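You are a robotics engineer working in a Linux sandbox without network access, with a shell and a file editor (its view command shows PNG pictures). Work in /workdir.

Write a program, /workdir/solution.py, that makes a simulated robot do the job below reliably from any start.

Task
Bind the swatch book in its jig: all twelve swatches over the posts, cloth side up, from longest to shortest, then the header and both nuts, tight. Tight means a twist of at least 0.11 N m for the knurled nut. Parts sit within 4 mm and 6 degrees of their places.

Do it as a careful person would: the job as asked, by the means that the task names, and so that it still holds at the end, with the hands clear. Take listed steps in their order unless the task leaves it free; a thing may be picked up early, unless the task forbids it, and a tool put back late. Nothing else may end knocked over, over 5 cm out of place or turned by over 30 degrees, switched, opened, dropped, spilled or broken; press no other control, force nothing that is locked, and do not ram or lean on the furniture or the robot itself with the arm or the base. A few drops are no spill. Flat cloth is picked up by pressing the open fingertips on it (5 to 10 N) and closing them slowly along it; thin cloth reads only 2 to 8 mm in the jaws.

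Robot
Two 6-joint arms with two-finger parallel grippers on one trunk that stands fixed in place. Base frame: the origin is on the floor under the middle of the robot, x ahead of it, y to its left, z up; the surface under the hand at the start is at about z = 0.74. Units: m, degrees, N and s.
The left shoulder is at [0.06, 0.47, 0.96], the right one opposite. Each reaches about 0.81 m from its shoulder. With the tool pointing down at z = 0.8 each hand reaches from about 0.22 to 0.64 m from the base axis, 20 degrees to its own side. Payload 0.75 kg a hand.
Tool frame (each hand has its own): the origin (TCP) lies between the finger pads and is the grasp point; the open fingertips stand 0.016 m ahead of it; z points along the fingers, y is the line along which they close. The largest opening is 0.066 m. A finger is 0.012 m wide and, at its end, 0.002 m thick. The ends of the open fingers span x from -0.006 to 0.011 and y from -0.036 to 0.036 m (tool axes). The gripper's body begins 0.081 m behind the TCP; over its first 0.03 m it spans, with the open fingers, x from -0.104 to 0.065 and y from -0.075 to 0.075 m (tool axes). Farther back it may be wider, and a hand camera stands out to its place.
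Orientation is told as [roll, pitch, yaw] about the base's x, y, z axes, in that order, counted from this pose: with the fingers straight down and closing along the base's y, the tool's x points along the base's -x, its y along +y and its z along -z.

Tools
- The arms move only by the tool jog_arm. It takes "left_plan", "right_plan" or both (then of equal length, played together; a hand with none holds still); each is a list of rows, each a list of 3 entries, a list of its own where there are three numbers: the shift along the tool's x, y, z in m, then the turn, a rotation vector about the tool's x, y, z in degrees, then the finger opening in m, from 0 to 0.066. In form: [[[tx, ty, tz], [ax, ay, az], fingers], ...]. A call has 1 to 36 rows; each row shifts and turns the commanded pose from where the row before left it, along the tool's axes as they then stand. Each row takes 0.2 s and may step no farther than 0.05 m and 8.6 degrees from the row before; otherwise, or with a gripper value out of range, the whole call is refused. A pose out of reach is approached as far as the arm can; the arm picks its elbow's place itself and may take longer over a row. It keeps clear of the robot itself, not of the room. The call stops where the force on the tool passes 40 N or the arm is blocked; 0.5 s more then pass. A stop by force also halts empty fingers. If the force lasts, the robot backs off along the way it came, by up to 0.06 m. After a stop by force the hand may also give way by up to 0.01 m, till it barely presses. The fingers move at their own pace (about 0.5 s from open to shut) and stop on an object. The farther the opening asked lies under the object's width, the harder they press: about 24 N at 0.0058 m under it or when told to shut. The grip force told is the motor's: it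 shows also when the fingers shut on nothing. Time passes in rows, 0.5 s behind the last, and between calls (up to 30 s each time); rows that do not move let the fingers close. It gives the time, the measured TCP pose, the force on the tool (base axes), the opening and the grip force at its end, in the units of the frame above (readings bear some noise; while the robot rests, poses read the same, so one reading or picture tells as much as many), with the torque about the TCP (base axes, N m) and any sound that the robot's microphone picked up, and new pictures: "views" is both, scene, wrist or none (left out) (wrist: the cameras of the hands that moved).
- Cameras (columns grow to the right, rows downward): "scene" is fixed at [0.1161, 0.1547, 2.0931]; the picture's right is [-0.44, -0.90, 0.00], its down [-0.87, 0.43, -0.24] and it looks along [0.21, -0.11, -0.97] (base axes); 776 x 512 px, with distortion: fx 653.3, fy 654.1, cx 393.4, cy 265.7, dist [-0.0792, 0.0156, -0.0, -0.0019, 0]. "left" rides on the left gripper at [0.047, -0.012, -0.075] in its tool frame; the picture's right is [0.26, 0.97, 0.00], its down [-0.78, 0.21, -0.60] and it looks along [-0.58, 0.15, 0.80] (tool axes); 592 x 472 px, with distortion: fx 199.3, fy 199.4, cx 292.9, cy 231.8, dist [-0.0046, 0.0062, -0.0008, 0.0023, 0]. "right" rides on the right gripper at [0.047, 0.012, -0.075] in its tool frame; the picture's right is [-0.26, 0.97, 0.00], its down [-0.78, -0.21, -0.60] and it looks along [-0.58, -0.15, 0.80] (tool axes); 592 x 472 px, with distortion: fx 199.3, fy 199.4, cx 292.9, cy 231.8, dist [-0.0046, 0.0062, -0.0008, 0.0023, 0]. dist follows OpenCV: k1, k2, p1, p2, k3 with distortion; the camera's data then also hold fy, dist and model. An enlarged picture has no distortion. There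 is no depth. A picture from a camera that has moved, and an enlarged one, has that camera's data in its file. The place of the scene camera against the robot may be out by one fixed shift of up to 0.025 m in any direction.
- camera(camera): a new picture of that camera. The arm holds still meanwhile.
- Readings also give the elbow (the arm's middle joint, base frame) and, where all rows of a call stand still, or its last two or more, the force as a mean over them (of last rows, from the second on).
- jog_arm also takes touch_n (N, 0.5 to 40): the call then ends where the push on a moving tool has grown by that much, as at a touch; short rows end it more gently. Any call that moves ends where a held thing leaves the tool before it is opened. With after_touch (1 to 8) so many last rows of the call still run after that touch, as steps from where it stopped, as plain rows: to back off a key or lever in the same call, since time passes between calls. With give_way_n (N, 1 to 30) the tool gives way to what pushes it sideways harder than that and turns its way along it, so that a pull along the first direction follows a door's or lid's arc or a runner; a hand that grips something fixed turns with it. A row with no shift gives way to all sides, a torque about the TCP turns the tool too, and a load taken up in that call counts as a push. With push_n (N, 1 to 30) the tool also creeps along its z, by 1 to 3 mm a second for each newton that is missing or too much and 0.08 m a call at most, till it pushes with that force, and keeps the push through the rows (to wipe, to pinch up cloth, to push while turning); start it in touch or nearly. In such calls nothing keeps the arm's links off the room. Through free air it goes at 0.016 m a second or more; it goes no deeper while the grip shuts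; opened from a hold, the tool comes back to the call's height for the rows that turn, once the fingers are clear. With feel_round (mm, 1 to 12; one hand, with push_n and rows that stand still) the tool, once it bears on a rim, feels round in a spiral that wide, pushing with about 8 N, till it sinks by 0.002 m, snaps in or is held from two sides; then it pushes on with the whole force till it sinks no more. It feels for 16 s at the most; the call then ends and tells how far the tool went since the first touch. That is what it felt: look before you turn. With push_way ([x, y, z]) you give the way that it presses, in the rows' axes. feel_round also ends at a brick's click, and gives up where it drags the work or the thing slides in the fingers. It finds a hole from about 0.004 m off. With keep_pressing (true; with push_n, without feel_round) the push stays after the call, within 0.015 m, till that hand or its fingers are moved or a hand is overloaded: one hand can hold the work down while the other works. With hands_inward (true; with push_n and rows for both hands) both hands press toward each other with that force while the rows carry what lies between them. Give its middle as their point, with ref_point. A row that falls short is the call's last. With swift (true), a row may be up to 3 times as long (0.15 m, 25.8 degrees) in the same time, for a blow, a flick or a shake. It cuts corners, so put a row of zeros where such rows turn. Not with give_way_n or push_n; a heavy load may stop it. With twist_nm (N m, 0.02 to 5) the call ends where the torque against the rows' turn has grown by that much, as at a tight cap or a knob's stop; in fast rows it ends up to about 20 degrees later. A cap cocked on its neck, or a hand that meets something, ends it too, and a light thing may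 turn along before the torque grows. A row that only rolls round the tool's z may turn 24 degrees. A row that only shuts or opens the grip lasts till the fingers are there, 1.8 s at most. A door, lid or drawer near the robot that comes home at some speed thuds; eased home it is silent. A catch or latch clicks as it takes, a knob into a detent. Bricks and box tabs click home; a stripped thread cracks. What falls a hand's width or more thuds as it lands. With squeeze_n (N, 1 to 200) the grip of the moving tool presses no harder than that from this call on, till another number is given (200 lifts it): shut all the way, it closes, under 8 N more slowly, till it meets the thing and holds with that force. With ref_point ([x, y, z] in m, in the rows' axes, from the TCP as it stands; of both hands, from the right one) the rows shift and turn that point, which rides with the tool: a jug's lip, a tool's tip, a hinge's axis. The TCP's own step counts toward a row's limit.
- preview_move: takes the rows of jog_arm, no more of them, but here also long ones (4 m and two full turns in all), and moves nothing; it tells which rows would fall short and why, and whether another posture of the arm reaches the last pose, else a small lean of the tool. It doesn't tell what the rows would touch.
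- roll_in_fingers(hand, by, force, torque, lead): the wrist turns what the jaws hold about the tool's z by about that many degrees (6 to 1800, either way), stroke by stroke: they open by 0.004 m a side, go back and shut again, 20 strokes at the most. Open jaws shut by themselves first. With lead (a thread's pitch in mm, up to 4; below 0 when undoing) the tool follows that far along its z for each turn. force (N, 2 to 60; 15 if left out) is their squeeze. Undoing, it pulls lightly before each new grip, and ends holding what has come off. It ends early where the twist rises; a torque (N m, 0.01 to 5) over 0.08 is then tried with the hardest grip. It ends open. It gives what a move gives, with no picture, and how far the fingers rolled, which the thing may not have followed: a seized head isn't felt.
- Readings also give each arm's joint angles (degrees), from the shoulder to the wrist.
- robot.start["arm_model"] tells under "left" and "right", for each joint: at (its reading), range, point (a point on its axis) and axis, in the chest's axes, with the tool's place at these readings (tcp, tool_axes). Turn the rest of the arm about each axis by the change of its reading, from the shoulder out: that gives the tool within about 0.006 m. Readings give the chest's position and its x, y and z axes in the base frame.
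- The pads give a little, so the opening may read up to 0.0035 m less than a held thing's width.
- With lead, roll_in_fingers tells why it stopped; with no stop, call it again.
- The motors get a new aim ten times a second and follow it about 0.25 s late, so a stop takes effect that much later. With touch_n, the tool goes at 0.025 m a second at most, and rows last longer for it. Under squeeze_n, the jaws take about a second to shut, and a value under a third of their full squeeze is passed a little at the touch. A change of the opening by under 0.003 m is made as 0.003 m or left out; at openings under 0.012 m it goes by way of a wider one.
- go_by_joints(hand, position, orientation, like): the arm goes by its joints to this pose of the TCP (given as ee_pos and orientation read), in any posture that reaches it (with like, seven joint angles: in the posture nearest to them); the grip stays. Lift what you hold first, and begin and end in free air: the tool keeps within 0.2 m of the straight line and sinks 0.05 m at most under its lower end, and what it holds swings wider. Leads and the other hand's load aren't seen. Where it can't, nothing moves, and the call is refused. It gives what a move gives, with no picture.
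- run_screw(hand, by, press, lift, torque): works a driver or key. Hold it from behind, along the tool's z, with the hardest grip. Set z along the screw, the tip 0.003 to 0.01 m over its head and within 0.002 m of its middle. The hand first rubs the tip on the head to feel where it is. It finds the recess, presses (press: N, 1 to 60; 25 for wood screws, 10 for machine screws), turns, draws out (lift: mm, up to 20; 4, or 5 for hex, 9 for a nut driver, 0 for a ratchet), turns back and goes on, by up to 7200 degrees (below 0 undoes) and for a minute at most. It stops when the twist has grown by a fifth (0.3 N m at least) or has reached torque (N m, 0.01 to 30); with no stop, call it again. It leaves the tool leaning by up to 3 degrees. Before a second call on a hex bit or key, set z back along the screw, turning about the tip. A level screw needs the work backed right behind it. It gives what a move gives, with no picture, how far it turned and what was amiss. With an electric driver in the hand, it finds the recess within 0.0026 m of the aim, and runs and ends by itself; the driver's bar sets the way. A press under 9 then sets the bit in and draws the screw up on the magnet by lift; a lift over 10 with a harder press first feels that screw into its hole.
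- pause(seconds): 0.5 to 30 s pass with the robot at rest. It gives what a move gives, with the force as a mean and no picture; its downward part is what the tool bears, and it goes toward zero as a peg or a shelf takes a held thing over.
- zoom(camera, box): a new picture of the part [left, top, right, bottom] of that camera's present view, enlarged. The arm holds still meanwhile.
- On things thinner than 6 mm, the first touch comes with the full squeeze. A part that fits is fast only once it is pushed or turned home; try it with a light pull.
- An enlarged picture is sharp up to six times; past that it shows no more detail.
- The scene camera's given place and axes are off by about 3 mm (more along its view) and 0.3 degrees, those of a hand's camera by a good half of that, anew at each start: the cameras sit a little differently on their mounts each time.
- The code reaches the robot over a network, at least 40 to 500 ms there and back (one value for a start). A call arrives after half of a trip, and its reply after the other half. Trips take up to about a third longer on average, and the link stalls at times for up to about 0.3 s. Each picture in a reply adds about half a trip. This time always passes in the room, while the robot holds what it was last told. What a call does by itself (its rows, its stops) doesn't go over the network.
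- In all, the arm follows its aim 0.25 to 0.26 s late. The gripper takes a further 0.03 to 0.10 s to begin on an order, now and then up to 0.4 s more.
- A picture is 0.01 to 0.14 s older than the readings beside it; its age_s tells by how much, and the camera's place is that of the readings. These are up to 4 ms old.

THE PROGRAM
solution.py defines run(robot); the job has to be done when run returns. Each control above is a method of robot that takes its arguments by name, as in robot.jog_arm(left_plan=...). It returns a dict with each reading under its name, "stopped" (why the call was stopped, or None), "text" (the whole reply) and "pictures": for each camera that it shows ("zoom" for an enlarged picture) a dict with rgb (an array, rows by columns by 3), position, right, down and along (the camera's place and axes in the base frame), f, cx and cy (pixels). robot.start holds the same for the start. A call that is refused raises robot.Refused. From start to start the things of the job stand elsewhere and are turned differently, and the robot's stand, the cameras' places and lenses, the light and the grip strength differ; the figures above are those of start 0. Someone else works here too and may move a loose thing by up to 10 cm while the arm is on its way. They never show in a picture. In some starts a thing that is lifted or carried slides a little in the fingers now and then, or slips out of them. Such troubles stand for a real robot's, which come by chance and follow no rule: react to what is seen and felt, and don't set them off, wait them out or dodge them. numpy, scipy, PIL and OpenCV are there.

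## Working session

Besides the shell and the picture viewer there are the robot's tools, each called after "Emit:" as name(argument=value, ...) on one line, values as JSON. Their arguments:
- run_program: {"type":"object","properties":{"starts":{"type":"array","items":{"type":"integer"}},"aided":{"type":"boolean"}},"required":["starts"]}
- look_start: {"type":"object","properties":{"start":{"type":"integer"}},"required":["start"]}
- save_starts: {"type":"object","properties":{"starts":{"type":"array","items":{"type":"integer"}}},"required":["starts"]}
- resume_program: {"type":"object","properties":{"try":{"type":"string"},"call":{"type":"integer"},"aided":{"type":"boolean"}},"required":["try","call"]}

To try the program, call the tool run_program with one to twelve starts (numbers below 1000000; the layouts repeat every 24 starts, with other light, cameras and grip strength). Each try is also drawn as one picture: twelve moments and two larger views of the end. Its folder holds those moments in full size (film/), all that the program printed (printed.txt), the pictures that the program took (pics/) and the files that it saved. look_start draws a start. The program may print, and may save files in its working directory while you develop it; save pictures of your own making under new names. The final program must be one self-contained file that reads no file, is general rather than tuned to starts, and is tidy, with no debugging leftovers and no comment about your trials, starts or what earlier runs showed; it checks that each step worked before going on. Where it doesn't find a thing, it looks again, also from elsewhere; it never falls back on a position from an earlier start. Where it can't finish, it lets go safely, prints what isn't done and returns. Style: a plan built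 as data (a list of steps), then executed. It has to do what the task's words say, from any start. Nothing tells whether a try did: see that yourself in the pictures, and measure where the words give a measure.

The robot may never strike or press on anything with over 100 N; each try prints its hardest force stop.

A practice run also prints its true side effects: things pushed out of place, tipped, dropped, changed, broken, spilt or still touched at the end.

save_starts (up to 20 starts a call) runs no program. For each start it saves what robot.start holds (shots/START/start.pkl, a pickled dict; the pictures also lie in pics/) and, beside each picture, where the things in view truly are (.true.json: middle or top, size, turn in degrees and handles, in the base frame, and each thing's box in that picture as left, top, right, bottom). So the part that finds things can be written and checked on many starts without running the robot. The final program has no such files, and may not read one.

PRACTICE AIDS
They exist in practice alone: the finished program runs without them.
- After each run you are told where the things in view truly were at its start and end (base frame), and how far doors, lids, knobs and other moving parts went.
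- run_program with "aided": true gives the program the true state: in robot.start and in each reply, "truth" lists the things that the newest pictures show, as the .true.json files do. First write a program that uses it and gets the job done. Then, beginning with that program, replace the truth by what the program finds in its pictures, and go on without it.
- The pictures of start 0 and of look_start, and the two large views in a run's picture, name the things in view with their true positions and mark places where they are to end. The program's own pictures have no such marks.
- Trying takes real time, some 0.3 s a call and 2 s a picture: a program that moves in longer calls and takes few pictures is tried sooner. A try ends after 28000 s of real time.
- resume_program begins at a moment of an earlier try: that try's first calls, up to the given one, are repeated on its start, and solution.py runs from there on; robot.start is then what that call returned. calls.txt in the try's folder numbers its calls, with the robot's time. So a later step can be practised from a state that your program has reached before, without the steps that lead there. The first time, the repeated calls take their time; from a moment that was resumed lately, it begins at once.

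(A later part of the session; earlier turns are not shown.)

```bash
cd /workdir; cat src/e_survey.py src/j_job.py
```

```text
# ---------------------------------------------------------------- the table, seen from above

XS, YS = np.arange(0.12, 0.9, CELL), np.arange(-0.48, 0.64, CELL)
CARD_SLOPE = 2.0


def overhead_view(robot):
    """One sharp picture of the work area, as the scene camera would take it looking straight down."""
    whole, plane = View(robot.camera(camera="scene")["pictures"]["scene"]), shift(z=RIBS)
    base, seen, _ = whole.patch(plane, XS, YS)
    total = np.float32(seen[..., None]) * 1e-3
    img = base * total
    for x in (0.32, 0.62):
        for y in (-0.27, 0.07, 0.41):
            corners = [(x + i * 0.19, y + j * 0.21, TABLE) for i in (-1, 1) for j in (-1, 1)]
            tile, shown, _ = enlarged(robot, "scene", whole, np.array(corners)).patch(plane, XS, YS)
            both = np.float32(shown & seen)[..., None]
            exposure = (cv2.blur(base * both, (61, 61)) + 0.1) / (cv2.blur(tile * both, (61, 61)) + 0.1)
            share = cv2.distanceTransform(np.uint8(shown), cv2.DIST_L1, 3)[..., None]
            img, total = img + tile * exposure * share, total + share
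    x, y, z = whole.T[:3, 3]
    return View(dict(rgb=img / (total + 1e-9), f=(z - RIBS) / CELL, cx=(y - YS[0]) / CELL, cy=(x - XS[0]) / CELL,
                     position=(x, y, z), right=(0, 1, 0), down=(1, 0, 0), along=-UP))


def like_table(ratio, slack=1.0):
    red, green, blue = np.moveaxis(np.log(ratio + 0.01), -1, 0)
    return (abs(red - green) < 0.09 * slack) & (abs(blue - green) < 0.13 * slack) & (green > -0.6) & (green < 0.35)


def table_colour(view):
    colours, seen, _ = view.patch(shift(z=TABLE), span(0.52, 0.25)[::4], span(0.07, 0.42)[::4])
    colours = colours[seen]
    colour = np.median(colours, axis=0)
    for slack in (2, 1):
        colour = np.median(colours[like_table(colours / colour, slack)], axis=0)
    return colour


def tint_of(colour, table):
    return np.zeros(3) if colour is None else np.log(colour / table + 0.2)


def find_card(view, table):
    """The outline of the leaning instruction card and the two ends of its foot; None if there is none."""
    values, _, points = view.patch(shift(z=TABLE), XS, YS)
    pale = cv2.morphologyEx(np.uint8((values / table)[..., 2] > 1.55), cv2.MORPH_CLOSE, np.ones((4, 4)))
    labels, _ = ndimage.label(pale)
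    areas = np.bincount(labels.ravel())[1:] * CELL ** 2
    if areas.max(initial=0) < 0.012:
        return None
    hull = cv2.convexHull(np.float32(points[labels == 1 + np.argmax(areas)][:, :2]))
    hull = cv2.approxPolyDP(hull, 0.004, True)[:, 0].astype(float)
    ends = max(zip(hull, np.roll(hull, 1, axis=0)), key=lambda e: abs(e[0][1] - e[1][1]) - 2 * (e[0][0] + e[1][0]))
    return np.c_[hull, np.full(len(hull), TABLE)], sorted(ends, key=lambda p: p[1])


def find_posts(view, table):
    """The pose of the posts' tips, from the back of the book in its jig."""
    values, seen, points = view.patch(shift(z=BACK_TOP), XS, YS)
    match, T = best_rectangle(navy(values / table) * seen, points, BACK_LENGTH, BACK_WIDTH, np.arange(-15, 16, 3) * DEG)
    if match < 0.6:
        return None
    like = likeness(view.colour(T, span(0, 0.05), span(0, 0.02)))
    fit = fit_pose(view, lambda pose: [(box_outline(UP, BACK_LENGTH / 2, -BACK_LENGTH / 2, BACK_WIDTH / 2, 0), like, 0.0003)],
                   T, [0.01, 0.01, 1e-4, 1e-4, 1e-4, 0.05], 0.003)
    return fit.T @ shift(POSTS_AHEAD, 0, POST_TOP - BACK_TOP)


def jig_bodies(grow=0.0):
    """Base plate, rim and posts, in the frame of the posts' tips."""
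    boxes = [np.array([(i * (x + grow) - POSTS_AHEAD, j * (y + grow), z - POST_TOP) for i in (-1, 1) for j in (-1, 1) for z in (TABLE, top)])
             for x, y, top in ((0.112, 0.054, 0.748), (0.107, 0.049, RIBS))]
    return boxes + [post_corners(y, grow) for y in (-HOLE_Y, HOLE_Y)]


def post_corners(y, grow=0.0):
    return np.vstack([arc((0, y, z), POST_RADIUS + grow, 8)[:, :3] for z in (grow, BACK_TOP - POST_TOP)])


def seen_at_height(T, eye, z):
    """A pose, moved along the line of sight to this height."""
    ray = T[:3, 3] - eye
    return shift(*ray * (z - T[2, 3]) / ray[2]) @ T


def lies_at(part, T, place):
    return np.linalg.norm(apply(T, part.middle()) - apply(place, part.middle())) < 0.006


class Table:
    """What lies where, and how high things stand."""

    def __init__(self, robot):
        self.robot = robot
        self.swatches = [Part("swatch", "swatch %d" % (i + 1), length, SWATCH_THICK) for i, length in enumerate(SWATCH_LENGTHS)]
        self.header = Part("header", "the header", HEADER_LENGTH, HEADER_THICK)
        self.nuts = [Part("nut", "the %s nut" % name, 2 * NUT_RADIUS, NUT_HEIGHT, post) for name, post in (("left", HOLE_Y), ("right", -HOLE_Y))]
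        self.parts = self.swatches + [self.header] + self.nuts
        self.posts = self.card = self.top = self.fixed = None
        self.slots = []           # the middles of the places where swatches lay on ribs
        self.lift = None          # what has to be added to the told height of the scene camera

    def swatch_of(self, length, tint=None):
        """The swatch that a length and a colour fit best; the colours are learnt as the swatches are first seen."""
        def mismatch(part):
            by_colour = 1 if tint is None or part.tint is None else np.linalg.norm(tint - part.tint) / 0.12
            return by_colour + np.log1p(((part.length - length) / 0.004) ** 2)
        return min(self.swatches, key=mismatch)

    def from_above(self):
        """The view from above, with the colour of the table; the arms have to be out of the way."""
        view = overhead_view(self.robot)
        if self.lift is None:
            lengths = [length for _, length in find_swatches(view, RIBS + SWATCH_THICK, XS, YS, 1e-4)]
            if len(lengths) < 4:
                raise Trouble("the swatches are not to be seen")
            true = sum(self.swatch_of(length).length for length in lengths)
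            self.lift = (true / sum(lengths) - 1) * (view.T[2, 3] - RIBS)
        view.T[2, 3] += self.lift
        return view, table_colour(view)

    def survey(self):
        """Finds the loose parts anew."""
        view, colour = self.from_above()
        self.card = find_card(view, colour)
        if self.card:
            view.cover(self.card[0])
        if self.posts is None:
            self.posts = find_posts(view, colour)
        if self.posts is None:
            raise Trouble("the jig is not to be seen")
        before = {part: part.T for part in self.parts if not part.placed}
        for part in before:
            part.T = None
        self.spot(view, colour, XS, YS, 1e-4)
        eye, moved = view.T[:3, 3], []
        for part in before:
            if part.T is not None and self.fixed is not None:
                places = [T for other, T in before.items() if T is not None and other.length == part.length]
                same = [T for T in places if lies_at(part, seen_at_height(part.T, eye, T[2, 3]), T)]
                if same:
                    part.T = seen_at_height(part.T, eye, same[0][2, 3])
                else:
                    moved.append(part)
        for part in moved:
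            support = np.percentile(self.heights(part)[cells(apply(part.T, part.footprint()))], 70)
            part.T = seen_at_height(part.T, eye, support + part.thick)
            note("  moved", part.name, show(part.T))
        self.map_heights(view, colour)
        return view

    def spot(self, view, colour, xs, ys, depth_doubt):
        """Enters those parts in a picture whose places are not known; small ones may lie on larger ones, too."""
        for T, length in find_swatches(view, RIBS + SWATCH_THICK, xs, ys, depth_doubt):
            tint = tint_of(cloth_colour(view, T), colour)
            part = self.swatch_of(length, tint)
            if part.T is None:
                part.T, part.tint = T, tint if part.tint is None else part.tint
        hidden = view.covered
        for on_others in (False, True):
            view.covered = hidden.copy()
            for part in self.parts:
                if part.T is not None and not (on_others and part.kind == "swatch"):
                    view.cover(part.corners(0.002), part.T)
            for body in jig_bodies(0.002)[2 * on_others:]:
                view.cover(body, self.posts)
            if self.header.T is None:
                self.header.T = find_header(view, self.header, colour, TABLE + HEADER_THICK, xs, ys, depth_doubt)
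            lost = [nut for nut in self.nuts if nut.T is None]
            if lost:
                found = find_nuts(view, colour, TABLE + NUT_HEIGHT, xs, ys, depth_doubt, len(lost))
                for nut, T in zip(lost, sorted(found, key=lambda T: -T[1, 3])):
                    nut.T = T

    def out_of_order(self):
        """The swatches whose cloth does not show at its place in the stack."""
        view, colour = self.from_above()
        wrong = []
        for part in self.swatches:
            strip = view.colour(self.seat(part), span(HEAD - part.length + 0.005, 0.002), span(0, 0.02))
            if self.swatch_of(part.length + 0.005, tint_of(strip, colour)) is not part:
                wrong.append(part)
        return wrong

    def map_heights(self, view, colour):
        view.covered[:] = 0
        pictured = view.patch(shift(z=TABLE), XS, YS)[1]
        for part in self.parts:
            if part.T is not None and part.T[2, 3] - part.thick < TABLE + 0.004:
                view.cover(part.corners(0.003), part.T)
        for body in jig_bodies(0.003):
            view.cover(body, self.posts)
        values, seen, _ = view.patch(shift(z=TABLE), XS, YS)
        bare = like_table(cv2.GaussianBlur(values, (0, 0), 0.8) / colour) | (pictured & ~seen)
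        labels, _ = ndimage.label(cv2.medianBlur(np.uint8(bare), 5))
        bare = labels == 1 + np.argmax(np.bincount(labels.ravel())[1:])
        self.top = cv2.fillConvexPoly(np.zeros(bare.shape, np.uint8), cv2.convexHull(cv2.findNonZero(np.uint8(bare))), 1)
        self.top = cv2.erode(self.top, np.ones((7, 7)))
        self.fixed = np.float32(np.where(bare | (self.top == 0), TABLE, RIBS))
        for body in jig_bodies()[:2]:
            raise_to(self.fixed, apply(self.posts, body))
        if self.card:
            right, left = self.card[1]
            along = unit(left - right)
            x, y = np.meshgrid(XS - right[0], YS - right[1], indexing="ij")
            sideways, behind = x * along[0] + y * along[1], x * along[1] - y * along[0]
            beside = (sideways < -0.01) | (sideways > np.linalg.norm(left - right) + 0.01)
            self.fixed = np.maximum(self.fixed, np.float32(np.where(beside | (behind < 0), TABLE, RIBS + CARD_SLOPE * behind)))

    def seat(self, part):
        """The pose in which a part is to end."""
        before = self.parts[:self.parts.index(part)]
        z = BACK_TOP + sum(other.thick for other in before if other.kind != "nut") + part.thick
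        return self.posts @ shift(0, part.post, z - POST_TOP)

    def over_posts(self, part):
        return np.linalg.norm(gap(self.seat(part), part.T)[:2]) < 0.025

    def caught(self, part):
        """Whether a flat part hangs on the posts."""
        off = gap(self.seat(part), part.T)
        return part.kind != "nut" and np.hypot(*off[:2]) < 0.005 and abs(off[5]) < 6 * DEG and part.T[2, 3] - part.thick < POST_TOP - 0.002

    def heights(self, part, in_its_turn=False, without=None):
        """The heights of all but this part: now, or when the parts before it will be in their seats."""
        heights = self.fixed.copy()
        for index, other in enumerate(self.parts):
            T = self.seat(other) if in_its_turn and index < self.parts.index(part) else other.T
            if T is not None and other not in (part, without):
                raise_to(heights, apply(T, other.corners()))
        return heights


def cells(points):
    return (np.clip(((points[..., 0] - XS[0]) / CELL).round().astype(int), 0, len(XS) - 1),
            np.clip(((points[..., 1] - YS[0]) / CELL).round().astype(int), 0, len(YS) - 1))


def raise_to(heights, corners):
    """Enters a convex body in a height map."""
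    inside = cv2.fillConvexPoly(np.zeros(heights.shape, np.uint8), cv2.convexHull(np.int32(cells(corners)[::-1]).T.copy()), 1) > 0
    heights[inside] = np.maximum(heights[inside], corners[:, 2].max())




# ---------------------------------------------------------------- the job

class Job:
    """The robot's two arms and its table; each method is a step, which raises Trouble if it did not work."""

    def __init__(self, robot):
        self.arms = [Arm(robot, name) for name in ("left", "right")]
        self.table = Table(robot)
        self.working = None       # the arm that is not parked

    def use(self, arm):
        """Parks the other arm, so that this one has the table to itself."""
        if self.working not in (None, arm):
            travel(self.working, park_pose(self.working))
        self.working = arm
        return arm

    def clear_the_view(self):
        for arm in self.arms:
            arm.swing_to(arm.posture(park_pose(arm)))

    def survey(self):
        self.use(None)
        self.table.survey()

    def calibrate(self, arm):
        calibrate(self.use(arm), self.table)

    def leg_at_posts(self, part):
        leg = cheapest(final_legs(self.arms, self.table, Room(self.arms, self.table, part), part))
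        self.use(leg.arm)
        return replace(leg, grasp=leg.hold)

    def look_at_posts(self, part):
        """Looks whether a part is on the posts already; tells whether it is."""
        table, leg = self.table, self.leg_at_posts(part)
        arm, seat = leg.arm, table.seat(part)
        if part.kind == "nut":
            seat = level(*seat[:3, 3], arm.azimuth(seat))
        arm.opening = OPEN
        travel(arm, arm.pulled_in(raised(seat @ leg.hold, POST_TOP + 0.025)))
        if part.kind != "nut":
            return look_at_stack(arm, table, part, table.posts)
        part.to_go = RUN_DOWN
        part.placed = gap_under(arm, table, part) is not None
        return part.placed

    def find(self, part):
        """Looks for a part from above, on the posts, and with each hand, till its place is known."""
        if part.T is None:
            self.survey()
        is_next = all(other.placed for other in self.table.parts[:self.table.parts.index(part)])
        if is_next and (part.T is None or self.table.over_posts(part)):
            self.look_at_posts(part)
        for arm in self.arms:
            if part.T is None:
                look_around(self.use(arm), self.table, part)
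        if part.T is None:
            raise Trouble("%s is not to be found" % part.name)

    def carry(self, leg):
        note("== LEG", leg.part.name, leg.arm.name, "cost %.1f" % leg.cost, "lean %.0f" % (np.arccos(-leg.hold[2, 2]) / DEG), show(leg.part.T), "STOP " + show(leg.stop) if leg.stop is not None else "")
        self.use(leg.arm)
        take(self.table, leg)
        if leg.stop is not None:
            set_down(leg.arm, leg.stop)
        elif leg.part.kind == "nut":
            start_nut(leg.arm, self.table)
        else:
            thread(leg.arm, self.table)

    def free_small_parts(self):
        """Takes nuts and header aside if the stack would later be in the way of the hand that fetches them."""
        arms, table = self.arms, self.table
        for _ in range(4):
            legs = (way_aside(arms, table, part) for part in table.nuts + [table.header] if part.T is not None and gets_shut_in(arms, table, part))
            leg = next(filter(None, legs), None)
            if leg is None:
                return
            self.carry(leg)

    def put_on(self, part):
        """Brings a part onto the posts."""
        for _ in range(6):
            if not part.placed:
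                self.find(part)
            if part.placed:
                return
            if self.table.caught(part):
                ease_home(self.table, self.leg_at_posts(part))
            else:
                self.carry(next_leg(self.arms, self.table, part))
        raise Trouble("%s does not get home" % part.name)

    def screw_down(self, nut):
        self.put_on(nut)
        leg = self.leg_at_posts(nut)
        run_down(leg.arm, self.table, nut, leg.hold)

    def tighten(self, nut, nips):
        self.put_on(nut)
        leg = self.leg_at_posts(nut)
        tighten(leg.arm, self.table, nut, leg.hold, nips)

    def check_book(self):
        self.use(None)
        wrong = self.table.out_of_order()
        if wrong:
            raise Trouble("not to be seen in the stack: " + ", ".join(part.name for part in wrong))

    def withdraw(self):
        """Empties the working hand and parks it."""
        if self.working is not None:
            empty_hand(self.working)
        self.use(None)

    def start_afresh(self):
        self.withdraw()
        self.table.survey()


@dataclass
class Step:
    what: str
    action: callable
    args: tuple = ()
    needed: bool = True


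def make_plan(job):
    table = job.table
    plan = [Step("take the arms out of the camera's view", job.clear_the_view), Step("find the parts", job.survey)]
    plan += [Step("locate the %s hand" % arm.name, job.calibrate, (arm,)) for arm in job.arms]
    plan += [Step("look the table over", job.survey), Step("clear the ground round the jig", job.free_small_parts, needed=False)]
    plan += [Step("put %s over the posts" % part.name, job.put_on, (part,)) for part in table.swatches + [table.header]]
    for nut in table.nuts:
        plan += [Step("screw %s down" % nut.name, job.screw_down, (nut,)), Step("tighten %s" % nut.name, job.tighten, (nut, 3))]
    plan += [Step("retighten %s" % table.nuts[0].name, job.tighten, (table.nuts[0], 1)), Step("check the book", job.check_book)]
    return plan


def attempt(job, step, tries=5):
    """Does a step; after a mishap, starts afresh from what the table then shows. Tells whether it worked."""
    for count in range(tries):
        try:
            if count:
                job.start_afresh()
            note("==== STEP", step.what, count)
            step.action(*step.args)
            return True
        except Exception as trouble:
            print("Trouble with the step '%s': %s" % (step.what, trouble))
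            note("!!!!", traceback.format_exc(limit=-3) if not isinstance(trouble, Trouble) else repr(trouble))
    return False


def run(robot):
    job = Job(robot)
    plan = make_plan(job)
    while plan and (attempt(job, plan[0]) or not plan[0].needed):
        plan.pop(0)
    attempt(job, Step("take the hands clear", job.withdraw), 3)
    print("Not done: " + "; ".join(step.what for step in plan) if plan else "The book is bound.")
```

```bash
cd /workdir; cat src/g_route.py
```

```text
# ---------------------------------------------------------------- which hand takes a part, and how

RELAY_COST = 2.5
CLEARANCES = [(0.008, 0.0), (0.005, 1.0), (0.003, 3.0), (0.0015, 6.0), (0.0, 10.0)]      # around the hand, and what each costs
NUT_OPENING = 0.029
NUT_GAPS = [(0.0062, 0.0062), (0.0062, 0.024), (0.0062, 0.043), (0.004, 0.004), (0.004, 0.02), (0.004, 0.045)]
FINGER_LENGTH, FLARE_LENGTH, TIP_THICK = 0.09, 0.06, 0.0025
FLARE_WIDE, FLARE_IN, FLARE_OUT = 0.36, 0.11, 0.42                          # how a finger grows from its tip
HAND_BODY = [((-0.022, -0.075, -0.117), (0.017, 0.075, -0.090)),            # rail
             ((-0.037, -0.040, -0.117), (0.028, 0.040, -0.100)),
             ((-0.110, -0.022, -0.153), (-0.037, 0.022, -0.105)),           # unused camera
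             ((-0.032, -0.032, -0.210), (0.032, 0.032, -0.125))]            # wrist


@dataclass
class Leg:
    """One carry: the arm, its hand's pose in the part's frame, and where the part is set down if not on the posts."""
    part: Part
    arm: Arm
    hold: np.ndarray          # while the part is carried
    cost: float
    grasp: np.ndarray = None  # as the fingers close: a nut may be taken from any side, and off their middle
    opening: float = OPEN
    stop: np.ndarray = None


def body_boxes(arm):
    y = arm.told_mount[1, 3]
    return np.array(HAND_BODY + [((0.03, y - 0.014, -0.115), (0.062, y + 0.014, -0.086))])


def box_points(low, high):
    grid = np.stack(np.meshgrid(*[np.linspace(a, b, int((b - a) / 0.014) + 2) for a, b in zip(low, high)]), -1).reshape(-1, 3)
    return grid[(grid[:, 0] == low[0]) | (grid[:, 0] == high[0]) | (grid[:, 2] == high[2])]


def finger_points(opening):
    depth = np.r_[0:0.02:0.003, 0.02:FINGER_LENGTH:0.01]
    flare = np.minimum(depth, FLARE_LENGTH)
    section = [(-1, 0, FLARE_IN), (1, 0, FLARE_IN)] + [(x, TIP_THICK, FLARE_OUT) for x in (-0.7, 0, 0.7)]
    return np.vstack([np.c_[x * (TIP_HALF + FLARE_WIDE * flare), side * (opening / 2 + y + slope * flare), -depth]
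                      for side in (-1, 1) for x, y, slope in section])


def distance_from_hand(arm, points, jaws):
    """For points in the hand's frame; negative inside it. The fingers count at all openings between those in jaws."""
    outside = [np.maximum(low - points, points - high) for low, high in body_boxes(arm)]
    if jaws:
        x, y, z = np.moveaxis(points, -1, 0)
        flare = np.clip(-z, 0, FLARE_LENGTH)
        sideways = np.maximum(min(jaws) / 2 + FLARE_IN * flare - abs(y), abs(y) - max(jaws) / 2 - TIP_THICK - FLARE_OUT * flare)
        outside.append(np.stack([abs(x) - TIP_HALF - FLARE_WIDE * flare, sideways, np.maximum(z, -FINGER_LENGTH - z)], -1))
    return np.min([np.linalg.norm(np.maximum(d, 0), axis=-1) + np.minimum(d.max(-1), 0) for d in outside], axis=0)


def widened(heights, radius):
    return cv2.dilate(heights, cv2.getStructuringElement(cv2.MORPH_ELLIPSE, (2 * round(radius / CELL) + 1,) * 2))


class Room:
    """The heights around a part, and how closely a hand has to pass them."""

    def __init__(self, arms, table, part, in_its_turn=False, without=None):
        self.heights = table.heights(part, in_its_turn, without)
        self.wider = [widened(self.heights, clearance) for clearance, _ in CLEARANCES]
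        self.posts = apply(table.posts, [(0, y, -down) for y in (-HOLE_Y, HOLE_Y) for down in np.arange(POST_RADIUS, 0.07, 0.004)])
        self.bodies = {arm: np.vstack([box_points(*box) for box in body_boxes(arm)]) for arm in arms}

    def crowding(self, arm, poses, jaws=()):
        """What the nearness of things costs at each pose, with the fingers at the openings in jaws or left out."""
        poses = poses.reshape(-1, 4, 4)
        spare = distance_from_hand(arm, (self.posts - poses[:, None, :3, 3]) @ poses[:, :3, :3], jaws).min(1, initial=1) - POST_RADIUS
        costs = np.where(spare > -0.002, 6 * np.maximum(1 - spare / 0.008, 0) ** 2, np.inf)
        T, body = poses[costs < np.inf], self.bodies[arm]
        points = np.vstack([body] + [finger_points(opening) for opening in jaws]) @ T[:, :3, :3].transpose(0, 2, 1) + T[:, None, :3, 3]
        at, cost = cells(points), np.full(len(T), np.inf)
        for (clearance, price), heights in zip(CLEARANCES[::-1], self.wider[::-1]):
            least = np.where(np.arange(points.shape[1]) < len(body), 0.001 + 0.6 * clearance, -0.002)
            cost[np.all(points[..., 2] > heights[at] + least, axis=1)] = price
        costs[costs < np.inf] += cost
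        return costs


def strain(arm, T, rise=0.012):
    """What it costs to work with the hand at one or many poses and that much higher; infinite beyond its reach."""
    span, (slope, bend) = arm.outstretch(T), arm.slopes(T)
    stretch = np.maximum(np.linalg.norm(span, axis=-1), np.linalg.norm(span + rise * UP, axis=-1))
    spare = slope - arm.lowest_slope
    cost = sum(np.maximum(excess, 0) ** 2 for excess in ((stretch - 0.55) / 0.04, (4 * DEG - spare) / (2 * DEG), 2 - bend / (12 * DEG)))
    return np.where((stretch > STRETCH - 0.002) | (spare < 0.7 * DEG) | (bend < 12 * DEG), np.inf, cost)


def about_upright(angles):
    return np.array([level(0, 0, 0, angle) for angle in angles])


def crosswise(hold):
    return abs(hold[1, 1]) < 0.5


def width_in(part, hold):
    return part.length if part.kind == "nut" or crosswise(hold) else WIDTH


def jaws_for(part, hold):
    """How wide the fingers are as they come down beside a part, and as they hold it."""
    return NUT_OPENING if part.kind == "nut" else min(width_in(part, hold) + 0.014, OPEN), width_in(part, hold)


def holds_of(part):
    """Ways to hold a part, with their costs: flat ones by their sides, the fingertips level with their underside."""
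    if part.kind == "nut":
        return [(shift(z=higher - 0.008 + 0.003 * lean) @ pointing(lean) @ shift(z=0.0015), (lean / (25 * DEG) - 1) ** 2 + 800 * higher)
                for higher in (0, 0.002) for lean in np.arange(6, 58, 3) * DEG]
    balance = part.middle()[0]
    places = [(x, 0) for x in balance + np.array([0, 0.02, -0.02, -0.013]) if HEAD - part.length + 0.007 < x < -0.008]
    places += [(balance, yaw) for yaw in (-90 * DEG, 90 * DEG) if part.kind == "header"]
    return [(shift(x, 0, TIP_HALF * abs(np.sin(lean)) - part.thick) @ pointing(lean, yaw), (lean / (32 * DEG)) ** 2 + 20 * abs(x - balance) + abs(yaw))
            for x, yaw in places for lean in np.arange(-30, 51, 5) * DEG]


def grasps_for(arm, part, hold):
    """Sets of grasps that become this hold as the fingers shut: their poses, the opening, and what each costs."""
    if part.kind == "nut":
        swings = np.arange(-90, 91, 3) * DEG
        around = about_upright(swings + arm.azimuth(part.T) - heading(part.T)) @ hold
        for near, far in NUT_GAPS:
            for aside in {(far - near) / 2, (near - far) / 2}:
                yield around @ shift(y=aside), part.length + near + far, (swings / (60 * DEG)) ** 2 + 70 * abs(aside) + 700 * (0.0062 - near)
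    else:
        swings = np.array([0, -6, 6, -12, 12] if part.kind == "header" else [0]) * DEG
        yield shift(*hold[:3, 3]) @ about_upright(swings) @ shift(*-hold[:3, 3]) @ hold, jaws_for(part, hold)[0], abs(swings) / (4 * DEG)


def first_legs(arms, room, part):
    """For each hand and hold, the best way to take the part from where it lies."""
    legs, blocked = [], widened(room.heights, NUT_RADIUS - 0.002) > part.T[2, 3] - part.thick + 0.003
    for arm in arms:
        for hold, cost in holds_of(part):
            best = Leg(part, arm, hold, np.inf)
            for grasps, opening, extra in grasps_for(arm, part, hold):
                poses = part.T @ grasps
                costs = cost + extra + strain(arm, poses)
                if part.kind == "nut" and opening > NUT_OPENING + 0.002:
                    costs[blocked[cells(poses[:, :3, 3])]] = np.inf
                hopeful = costs < best.cost
                if hopeful.any():
                    costs[hopeful] += room.crowding(arm, poses[hopeful], (opening, width_in(part, hold)))
                k = np.argmin(costs)
                if costs[k] < best.cost and arm.posture(poses[k]) is not None:
                    best = Leg(part, arm, hold, costs[k], grasps[k], opening)
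            legs.append(best)
    return legs


def stroke_of(arm, seat, hold):
    """How far to either side of the line from its shoulder a hand can swing round a nut on its post."""
    swings = np.arange(0, 61, 2) * DEG
    poses = shift(*seat[:3, 3] + 0.008 * UP) @ about_upright(arm.azimuth(seat) + swings) @ hold
    possible = (strain(arm, poses, 0.02) < np.inf) & (arm.slopes(poses)[1] > 28 * DEG)
    return swings[np.cumprod(possible) > 0].max(initial=0)


def final_legs(arms, table, room, part):
    """For each hand and hold, what it costs to bring the part down over the posts."""
    seat, legs = table.seat(part), []
    for arm in arms:
        for hold, cost in holds_of(part):
            lean = tilt(hold @ pointing(0, heading(hold)).T)
            if part.kind == "nut":
                stroke = stroke_of(arm, seat, hold)
                cost += 4 * (1 - stroke / (60 * DEG)) if stroke > 25 * DEG and lean < 40 * DEG else np.inf
            else:
                low = shift(z=0.004) @ seat @ hold
                cost += strain(arm, low, POST_TOP + part.thick + 0.008 - seat[2, 3]) + 2 * room.crowding(arm, low)[0]
                cost = cost if cost < np.inf and lean < 42 * DEG and not crosswise(hold) and arm.posture(low) is not None else np.inf
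            legs.append(Leg(part, arm, hold, cost))
    return legs


def cheapest(legs):
    return min(legs, key=lambda leg: leg.cost)


def free_stops(table, room, part, margin):
    """Places where a part can be set down: on bare table, or on the ribs that another swatch has left."""
    outline = part.footprint()
    core = outline * 4 if part.kind == "nut" else part.middle() + 0.55 * (outline - part.middle())
    crowded = widened(room.heights, margin)
    middles = np.mgrid[0.2:0.72:0.008, -0.42:0.56:0.02, 0:1:1j].reshape(3, -1).T
    for yaw in np.arange(-180, 180, 30 if part.kind == "nut" else 15) * DEG:
        T = level(0, 0, TABLE + part.thick, yaw) @ shift(*-part.middle())
        free = middles[np.all(crowded[cells(middles[:, None] + apply(T, outline))] < TABLE + 0.001, axis=1)]
        for middle in free[np.all(table.top[cells(free[:, None] + apply(T, core))], axis=1)]:
            yield shift(*middle) @ T
    for middle in table.slots if part.kind == "swatch" else []:
        for yaw in np.array([0, -15, 15, 180, 165, 195]) * DEG:
            T = middle @ level(0, 0, 0, yaw) @ shift(*-part.middle())
            if np.all(crowded[cells(apply(T, outline))] < RIBS + 0.0015):
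                yield T


def best_relay(part, stops, firsts, seconds, rooms, limit=np.inf):
    """The first leg to the stop that suits one of the firsts and one of the seconds best, if that costs under limit."""
    stops = np.array(stops).reshape(-1, 4, 4)
    firsts, seconds = (sorted((leg for leg in legs if leg.cost < np.inf), key=lambda leg: leg.cost)[:45] for legs in (firsts, seconds))
    if not (firsts and seconds and len(stops)):
        return None
    facing = {arm: stops @ about_upright(arm.azimuth(stops) - heading(stops)) if part.kind == "nut" else stops
              for arm in {leg.arm for leg in seconds}}
    walk = 2 * np.linalg.norm(stops[:, :2, 3] - part.T[:2, 3], axis=1)
    put = np.array([leg.cost + walk + strain(leg.arm, stops @ leg.hold) for leg in firsts])
    take = np.array([leg.cost + strain(leg.arm, facing[leg.arm] @ leg.hold) for leg in seconds])

    def first_that_fits(legs, costs, room, place, limit):
        best = None
        for i in np.argsort(costs)[:8]:
            if costs[i] < limit:
                T = place(legs[i].arm) @ legs[i].hold
                cost = costs[i] + room.crowding(legs[i].arm, T, jaws_for(part, legs[i].hold))[0]
                if cost < limit and legs[i].arm.posture(T) is not None:
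                    best, limit = legs[i], cost
        return best, limit
    relay, bounds = None, put.min(0) + take.min(0)
    for k in np.argsort(bounds)[:400]:
        if bounds[k] >= limit - 0.1:
            break
        first, cost = first_that_fits(firsts, put[:, k], rooms[0], lambda arm: stops[k], limit - take[:, k].min())
        second, more = first_that_fits(seconds, take[:, k], rooms[1], lambda arm: facing[arm][k], limit - cost) if first else (None, 0)
        if second:
            relay, limit = replace(first, cost=cost + more, stop=stops[k]), cost + more
            relay.then = second  # debug
    return relay


def route(arms, table, part, without=None):
    """The first leg of the best way to the posts, straight there or by a stop; None if there is no way."""
    room = Room(arms, table, part, without=without)
    firsts, finals = first_legs(arms, room, part), final_legs(arms, table, room, part)
    direct = cheapest(replace(first, cost=first.cost + final.cost) for first, final in zip(firsts, finals))
    if RELAY_COST + cheapest(firsts).cost + cheapest(finals).cost < direct.cost:
        stops = list(free_stops(table, room, part, 0.02 if part.kind == "nut" else 0.006))
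        direct = best_relay(part, stops, firsts, finals, (room, room), direct.cost - RELAY_COST) or direct
    return direct if direct.cost < np.inf else None


def way_aside(arms, table, part, away_from=None):
    """A leg that takes a part to an open place beside the line of the jig; None if there is none."""
    rooms = Room(arms, table, part), Room(arms, table, part, in_its_turn=True)
    stops = [T for T in free_stops(table, rooms[0], part, 0.02) if abs(T[1, 3] - table.posts[1, 3]) > 0.17 and T[0, 3] > 0.35
             and (away_from is None or np.linalg.norm(T[:2, 3] - away_from.T[:2, 3]) > 0.15)]
    firsts = first_legs(arms, rooms[0], part)
    return (best_relay(part, stops, firsts, final_legs(arms, table, rooms[1], part), rooms)
            or best_relay(part, stops, firsts, [Leg(part, arm, hold, cost) for arm in arms for hold, cost in holds_of(part)], rooms))


def gets_shut_in(arms, table, part):
    """Whether the growing stack would make a part much harder to take than it is now."""
    if np.linalg.norm(part.T[:2, 3] - table.posts[:2, 3]) > 0.2:
        return False
    now, later = (cheapest(first_legs(arms, Room(arms, table, part, turn), part)).cost for turn in (False, True))
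    return later > now + 1.5


def next_leg(arms, table, part):
    """The next carry that gets a part nearer to the posts; it may be one that clears another part out of its way."""
    leg = route(arms, table, part)
    others = [other for other in table.parts if other is not part and other.T is not None and not other.placed]
    others.sort(key=lambda other: np.linalg.norm(other.T[:2, 3] - part.T[:2, 3]) - 0.2 * (other.kind != "swatch"))
    for other in others[:6]:
        if leg is None and route(arms, table, part, without=other):
            leg = way_aside(arms, table, other, away_from=part)
    leg = leg or way_aside(arms, table, part, away_from=part)
    if leg is None:
        raise Trouble("no hand can bring %s to the posts" % part.name)
    return leg
```

```bash
cd /workdir; cat src/h_carry.py src/i_nuts.py
```

```text
# ---------------------------------------------------------------- taking a part and setting it down

HOVER = 0.028                 # above a grasp, from where the part is looked at
SQUEEZE = 0.008               # how far under a part's width the fingers are told to go


def head_corners(part, grow):
    return np.maximum(part.corners(grow), (-0.05, -1, -1))


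def pitched(angle):
    """A turn of a flat part's frame that lowers its tail."""
    return frame(turn((0, -angle, 0)))


def refit(arm, part):
    """Measures a lying part with the hand's camera; it has to be about where it was."""
    view = arm.look(head_corners(part, 0.012), part.T)
    yaw_doubt = 1e-4 if part.kind == "nut" else 4 * DEG
    for rise, lean in [(0, 1), (0, 5), (0.007, 5), (-0.007, 5), (0.015, 5), (-0.015, 5)]:
        start = seen_at_height(part.T, view.T[:3, 3], part.T[2, 3] + rise)
        fit = locate(view, part, start, [0.006, 0.006, 0.003, lean * DEG, lean * DEG, yaw_doubt], 0.012)
        note("  refit", part.name, dshow(gap(part.T, fit.T)), fit.seen.round(2), fit.support.round(2))
        if plausible(fit) and (part.kind != "swatch" or fit.support[2] > 0.4 or fit.seen[2] < 0.3):
            part.T = fit.T if tilt(fit.T) > 2.5 * DEG and part.kind != "nut" else levelled(fit.T)
            return
    raise Trouble("%s is not where it was" % part.name)


def holds_on(arm):
    return arm.held is not None and abs(arm.width - width_in(arm.held, arm.load)) < 0.004


def inspect(arm, view=None):
    """Measures anew how the held part sits in the fingers."""
    part = arm.held
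    if not holds_on(arm):
        raise Trouble("%s is not in the fingers" % part.name)
    view = view or arm.look(head_corners(part, 0.012), arm.pose @ arm.load)
    closing = abs(arm.load[1, :3])
    doubt = np.r_[0.004 - 0.002 * closing, (3 + 3 * closing[:2]) * DEG, 1e-4 if part.kind == "nut" else 2 * DEG]
    for pitch in np.array([0, 8, -8, 16, -16, 26, -26]) * DEG:
        fit = locate(view, part, view.hand @ pitched(pitch) @ arm.load, doubt, 0.01)
        note("  inspect", dshow(gap(view.hand @ arm.load, fit.T)), fit.seen.round(2), fit.support.round(2), "at", show(fit.T))
        if plausible(fit):
            arm.load = inv(view.hand) @ fit.T
            return fit.T
    raise Trouble("%s is not to be seen in the fingers" % part.name)


def grasp(leg):
    """Comes down beside a part, looking at it on the way, and shuts the fingers on it."""
    arm, part = leg.arm, leg.part
    nut, on_others = part.kind == "nut", part.T[2, 3] - part.thick > RIBS + 0.003
    arm.opening = leg.opening
    travel(arm, arm.pulled_in(shift(z=HOVER + 0.015 * nut) @ part.T @ leg.grasp))
    for rise in (0.014, 0) if nut else (0.009, 0 if on_others else -0.0025):
        refit(arm, part)
        goal = within_reach(arm, shift(z=rise) @ part.T @ leg.grasp)
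        arm.move(goal, step=0.008, free=rise > 0)
        note("  down", dshow(gap(goal, arm.pose)), mm(arm.miss(goal)))
    arm.grip(width_in(part, leg.hold) - SQUEEZE)
    note("  grip", mm(arm.width), arm.reply[arm.name + "_finger_force"], mm(arm.miss(goal)))
    arm.held, arm.taken_at = part, arm.pose
    arm.load = inv(nudge(leg.hold, gap(part.T @ leg.grasp, arm.pose) * (1, 0, 1, 0, 1, 0)))


def take(table, leg):
    arm, part = leg.arm, leg.part
    grasp(leg)
    if part.kind == "swatch" and abs(part.T[2, 3] - part.thick - RIBS) < 0.003:
        table.slots.append(levelled(part.T) @ shift(*part.middle()))
    arm.move(arm.pulled_in(shift(z=0.03) @ arm.pose), step=0.01)
    inspect(arm)


def let_go(arm, rise=HOVER):
    """Opens the fingers and draws them up from what they held."""
    opening = min(arm.width + 0.014, OPEN)
    arm.held = None
    arm.grip(opening)
    arm.move(arm.pulled_in(shift(z=rise) @ arm.pose), step=0.01)


def lay_down(arm, hand):
    """Lowers the hand to a pose at which its load bears on what is under it, and lets go."""
    part = arm.held
    arm.move(arm.pulled_in(shift(z=0.005) @ hand), step=0.008, free=False)
    arm.move(within_reach(arm, arm.pulled_in(shift(z=-0.001) @ hand)), step=0.008, free=False)
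    part.T = levelled(hand @ arm.load)
    let_go(arm)


def set_down(arm, stop):
    """Lays the held part on the table or the ribs."""
    part = arm.held
    travel(arm, arm.pulled_in(shift(z=0.015) @ stop @ inv(arm.load)))
    inspect(arm)
    lay_down(arm, stop @ inv(arm.load))
    refit(arm, part)


def empty_hand(arm):
    """Puts back what the hand still holds, and draws the open fingers up."""
    if holds_on(arm):
        with suppress(Stopped):
            travel(arm, arm.pulled_in(shift(z=0.025) @ arm.taken_at))
            return lay_down(arm, arm.taken_at)
    let_go(arm)


# ---------------------------------------------------------------- over the posts

def both_posts(grow):
    return np.vstack([post_corners(y, grow) for y in (-HOLE_Y, HOLE_Y)])


def sight_posts(arm, table, posts):
    """Brings the held part up behind the posts and measures both in one picture."""
    part = arm.held
    rise = max(table.seat(part)[2, 3] + 0.009 - POST_TOP, -0.010)
    eye = apply(inv(arm.load), arm.mount[:3, 3])
    behind = posts @ shift(-HEAD - max((rise + 0.018) * (HEAD - eye[0]) / eye[2], 0.015), 0, rise)
    travel(arm, arm.pulled_in(behind @ shift(-0.012) @ inv(arm.load)))
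    arm.move(behind @ inv(arm.load), step=0.008)
    shown = np.vstack([apply(posts, np.maximum(both_posts(0.008), (-1, -1, -0.025))), apply(arm.pose @ arm.load, head_corners(part, 0.003))])
    view = arm.look(shown)
    view.cover(part.corners(0.0005), inspect(arm, view))
    found = fit_posts(view, posts)
    note("  posts", None if found is None else mm(found[:3, 3] - table.posts[:3, 3]))
    if found is None:
        raise Trouble("the posts are not to be seen")
    return found


def holding(arm, T):
    """The hand's pose for a pose of the held part; at the end of its reach, the part's tail may hang a little."""
    for pitch in np.arange(7) * DEG:
        hand = T @ pitched(pitch) @ inv(arm.load)
        if np.linalg.norm(arm.outstretch(hand)) < STRETCH + 0.004:
            return hand
    raise Trouble("%s sits too far askew in the fingers" % arm.held.name)


def lower(arm, posts, depth):
    """Takes the held part's underside this far below the tips, stirring where it catches; tells if it got there."""
    part, holes = arm.held, arm.load[:3, 3]
    goal = holding(arm, shift(z=part.thick - depth) @ posts)
    for stir in (0, 0.0013, 0.002, 0.0028):
        arm.creep(goal, holes, free=False, stir=stir)
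        note("   lowered", mm(arm.miss(goal, holes)))
        seen = inspect(arm)
        reached = posts[2, 3] - apply(seen, [(0, y, -part.thick) for y in (-HOLE_Y, HOLE_Y)])[:, 2].max()
        note("  DEPTH", part.name, arm.name, mm(stir), mm(depth), mm(reached), mm(seen[:2, 3] - posts[:2, 3]))
        if reached > depth - 0.004:
            return True
    return False


def bring_down(arm, table, posts):
    """Lowers the held part by stages: over the tips, past the end of the thread, and to just above the stack."""
    part, past_thread = arm.held, THREAD_LENGTH + 0.007
    last = max(POST_TOP - table.seat(part)[2, 3] + part.thick - 0.005, past_thread)
    stages = np.r_[0.008, np.linspace(past_thread, last, int(np.ceil((last - past_thread) / 0.014)) + 1)]
    now = posts[2, 3] - (arm.pose @ arm.load)[2, 3] + part.thick
    return all(lower(arm, posts, depth) for depth in stages if depth > now or depth == stages[-1])


def look_at_stack(arm, table, part, posts):
    """Looks for a flat part on the posts: at home on the stack, or caught above it. Tells whether it is there."""
    seat = shift(z=table.seat(part)[2, 3] - POST_TOP) @ posts
    highest = min(posts[2, 3] + part.thick, arm.pose[2, 3] - 0.01) - seat[2, 3]
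    view = arm.look(np.vstack([head_corners(part, 0.012) + rise * UP for rise in (0, highest)]), seat)
    starts = [seat] + [shift(z=rise) @ seat @ pitched(pitch * DEG) for rise in np.arange(0.006, highest + 0.007, 0.007) for pitch in (3, 12)]
    for start in starts:
        fit = locate(view, part, start, [0.003, 0.003, 0.003, 2 * DEG, (1 if start is seat else 5) * DEG, 2 * DEG], 0.005)
        off = gap(seat, fit.T)
        note("  stack", part.name, dshow(off), fit.seen.round(2), fit.support.round(2))
        if convincing(fit, 0.4) and fit.support[1] > 0.7 and np.hypot(*off[:2]) < 0.005 and off[2] > -0.0035:
            part.T, part.placed = fit.T, bool(off[2] < 0.003 and tilt(fit.T) < 3 * DEG)
            return True
    return False


def leave_on_stack(arm, table, posts):
    part = arm.held
    let_go(arm, 0.02)
    if not look_at_stack(arm, table, part, posts):
        raise Trouble("%s is not to be seen on the stack" % part.name)


def thread(arm, table):
    """Brings the held flat part down over the posts and leaves it on the stack."""
    part, posts = arm.held, table.posts
    for _ in range(4):
        posts = sight_posts(arm, table, posts)
        above = holding(arm, shift(z=part.thick + 0.008) @ posts)
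        arm.move(arm.pulled_in(raised(arm.pose, above[2, 3])), above, step=0.008)
        arm.settle(shift(z=-0.004) @ above, arm.load[:3, 3], across=0.0013, height=0.003, tries=2)
        if bring_down(arm, table, posts):
            return leave_on_stack(arm, table, posts)
        arm.move(holding(arm, shift(z=part.thick + 0.010) @ posts), step=0.006, free=False)
    raise Trouble("%s did not go over the posts" % part.name)


def ease_home(table, leg):
    """Takes hold again of a flat part that has caught on the posts, and brings it down."""
    grasp(replace(leg, grasp=leg.hold))
    posts = level(*leg.part.T[:2, 3], POST_TOP, heading(table.posts))
    bring_down(leg.arm, table, posts)
    leave_on_stack(leg.arm, table, posts)


# ---------------------------------------------------------------- the nuts

FOOT = np.array([0, 0, -NUT_HEIGHT])
LEAD_IN = 0.003               # how far a centred nut drops over its post before the thread takes
RUN_DOWN = 0.006              # and how far it runs on the thread
SEATED = 0.0014               # the widest gap that a picture shows under a seated nut
NIP = 28 * DEG                # in longer strokes a nut that no longer turns would roll out of the fingers
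TIGHT = 0.11


def sight_header(arm, table, nut, T):
    """One picture of the header and of a nut at about this pose; gives the view and the header's pose in it."""
    header = table.header
    view = arm.look(np.vstack([apply(header.T, header.corners(0.002)[::2]), apply(T, nut.corners(0.005))]))
    bare = view.covered.copy()
    view.cover(nut.corners(0.001), T)
    for other in table.nuts:
        if other.placed and other is not nut:
            view.cover(other.corners(0.002), other.T)
    fit = locate(view, header, header.T, [0.004, 0.004, 0.003, 0.5 * DEG, 0.5 * DEG, 3 * DEG], 0.008)
    note("  header", dshow(gap(header.T, fit.T)), fit.seen.round(2), fit.support.round(2))
    view.covered = bare
    if fit.support[1] < 0.6 or fit.seen[1] < 0.3:
        raise Trouble("the header is not to be seen")
    return view, fit.T


def gap_under(arm, table, nut):
    """Looks for a nut on its post and gives the gap between it and the header; None if it is not there."""
    expected = nut.T if nut.placed else shift(z=RUN_DOWN) @ table.seat(nut)
    view, header = sight_header(arm, table, nut, expected)
    fit = locate(view, nut, expected, [0.003, 0.003, 0.002, 1 * DEG, 1 * DEG, 1e-4], 0.006)
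    x, y, z = apply(inv(header) @ fit.T, FOOT) - (0, nut.post, 0)
    note("  NUT", mm((x, y, z)), "to go", mm(nut.to_go), fit.seen.round(2), fit.support.round(2), TRUE_NUT(arm))
    if fit.support[0] < 0.55 or np.hypot(x, y) > 0.004:
        return None
    nut.T = level(*fit.T[:3, 3])
    if z > SEATED:
        nut.to_go = np.clip(nut.to_go, z - 0.0013, z + 0.0003)
    return z


def swing_round(arm, place, hold, end, pace=7.5 * DEG, **options):
    """Swings the hand about the upright through a place, as far as this azimuth."""
    start = heading(arm.pose @ inv(hold))
    count = int(abs(end - start) / pace) + 1
    arm.move(*[level(*place, azimuth) @ hold for azimuth in np.linspace(start, end, count + 1)[1:]], **options)


def turn_nut(arm, nut, hold, half, twist, pace=7.5 * DEG):
    """Turns the gripped nut clockwise and opens the fingers; tells whether its twist ended the stroke."""
    start, end, stiff = heading(arm.pose @ inv(hold)), arm.azimuth(nut.T) - half, False
    try:
        swing_round(arm, nut.T[:3, 3] - PITCH * half / np.pi * UP, hold, end, pace, free=False, twist_nm=twist)
    except Stopped as stop:
        stiff = "torque" in str(stop)
        if not stiff:
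            raise
    advance = PITCH * (start - heading(arm.pose @ inv(hold))) / (2 * np.pi)
    note("  TURN", "%.0f of %.0f" % (advance / PITCH * 360, (start - end) / DEG), twist, "STIFF" if stiff else "free",
         "roll %.3f" % (np.array(arm.reply[arm.name + "_ft_torque"]) @ arm.tcp[:3, 2]), mm(arm.pose[:3, 3] - apply(nut.T @ hold, (0, 0, 0))), mm(arm.width))
    nut.T, nut.to_go = shift(z=-advance) @ nut.T, nut.to_go - advance
    arm.grip(NUT_OPENING)
    return stiff


def start_nut(arm, table):
    """Sets the held nut on its post and turns it into the thread."""
    nut, seat = arm.held, table.seat(arm.held)
    half = np.clip(stroke_of(arm, seat, inv(arm.load)), 15 * DEG, 45 * DEG)
    tip = apply(table.header.T, (0, nut.post, TIP_ABOVE_HEADER))

    def over(rise):
        return level(*tip - FOOT + rise * UP, arm.azimuth(seat) + half) @ inv(arm.load)
    for _ in range(4):
        eye = apply(inv(arm.load), arm.mount[:3, 3])
        clear = 0.003 + 0.012 * (eye[2] + NUT_HEIGHT) / -eye[0]
        travel(arm, arm.pulled_in(over(clear + 0.004)))
        arm.move(over(clear), step=0.004)
        view, header = sight_header(arm, table, nut, arm.pose @ arm.load)
        view.cover(nut.corners(), inspect(arm, view))
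        tip, foot = fit_tip(view, header, nut.post)[:3, 3], apply(arm.load, FOOT)
        arm.settle(over(0.002), foot, across=0.001, height=0.003, tries=3)
        for stir in (0, 0.0013, 0.002, 0.003):
            arm.creep(over(-LEAD_IN - 0.003), foot, free=False, stir=stir)
            sunk = tip - apply(inspect(arm), FOOT)
            note("  SUNK", mm(stir), mm(sunk), "hand", mm(tip - apply(arm.pose, foot)))
            if sunk[2] > 0.7 * LEAD_IN:
                break
        if sunk[2] > 0.7 * LEAD_IN and np.hypot(*sunk[:2]) < 0.004:
            nut.T, nut.placed, nut.to_go, arm.held = level(*tip - FOOT - LEAD_IN * UP), True, RUN_DOWN, None
            turn_nut(arm, nut, inv(arm.load), half, TIGHT)
            return
    raise Trouble("%s did not go onto its post" % nut.name)


def surround(arm, table, nut, hold, half):
    """Brings the open fingers round a nut on its post, at the start of a stroke; gives the gap under the nut."""
    def goal():
        return level(*nut.T[:3, 3], arm.azimuth(nut.T) + half) @ hold

    def look():
        measured = gap_under(arm, table, nut)
        if measured is None:
            nut.placed, nut.T = False, None
            raise Trouble("%s is not on its post" % nut.name)
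        return measured
    if arm.in_step and np.linalg.norm(arm.miss(goal())) < 0.01:
        swing_round(arm, nut.T[:3, 3], hold, arm.azimuth(nut.T) + half)
    else:
        arm.opening = NUT_OPENING
        travel(arm, arm.pulled_in(shift(z=0.02) @ goal()))
        look()
        arm.move(goal(), step=0.008)
    measured = look()
    arm.settle(goal(), across=0.0015, tries=3)
    return measured


def run_down(arm, table, nut, hold):
    """Turns a nut till it bears on the header: in long strokes at first, in short ones near the end."""
    longest, twist, stiff = stroke_of(arm, table.seat(nut), hold), 0.06, False
    for _ in range(60):
        half = np.clip(np.pi * (nut.to_go - 0.0003) / PITCH, 20 * DEG, longest)
        if surround(arm, table, nut, hold, half) < SEATED and (stiff or nut.to_go < -0.0006):
            return
        twist = min(twist + 0.015 * stiff, TIGHT)
        arm.grip(0)
        stiff = turn_nut(arm, nut, hold, half, twist)
    raise Trouble("%s does not run down" % nut.name)


def tighten(arm, table, nut, hold, nips):
    """Nips a seated nut up as far as the fingers can, then proves its twist."""
    for twist in [0.2] * nips + PROOF:
        if surround(arm, table, nut, hold, NIP / 2) > SEATED + 0.0005:
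            run_down(arm, table, nut, hold)
        arm.grip(0)
        stiff = turn_nut(arm, nut, hold, NIP / 2, twist, 3.5 * DEG)
    note("  TIGHTENED", gap_under(arm, table, nut))
```

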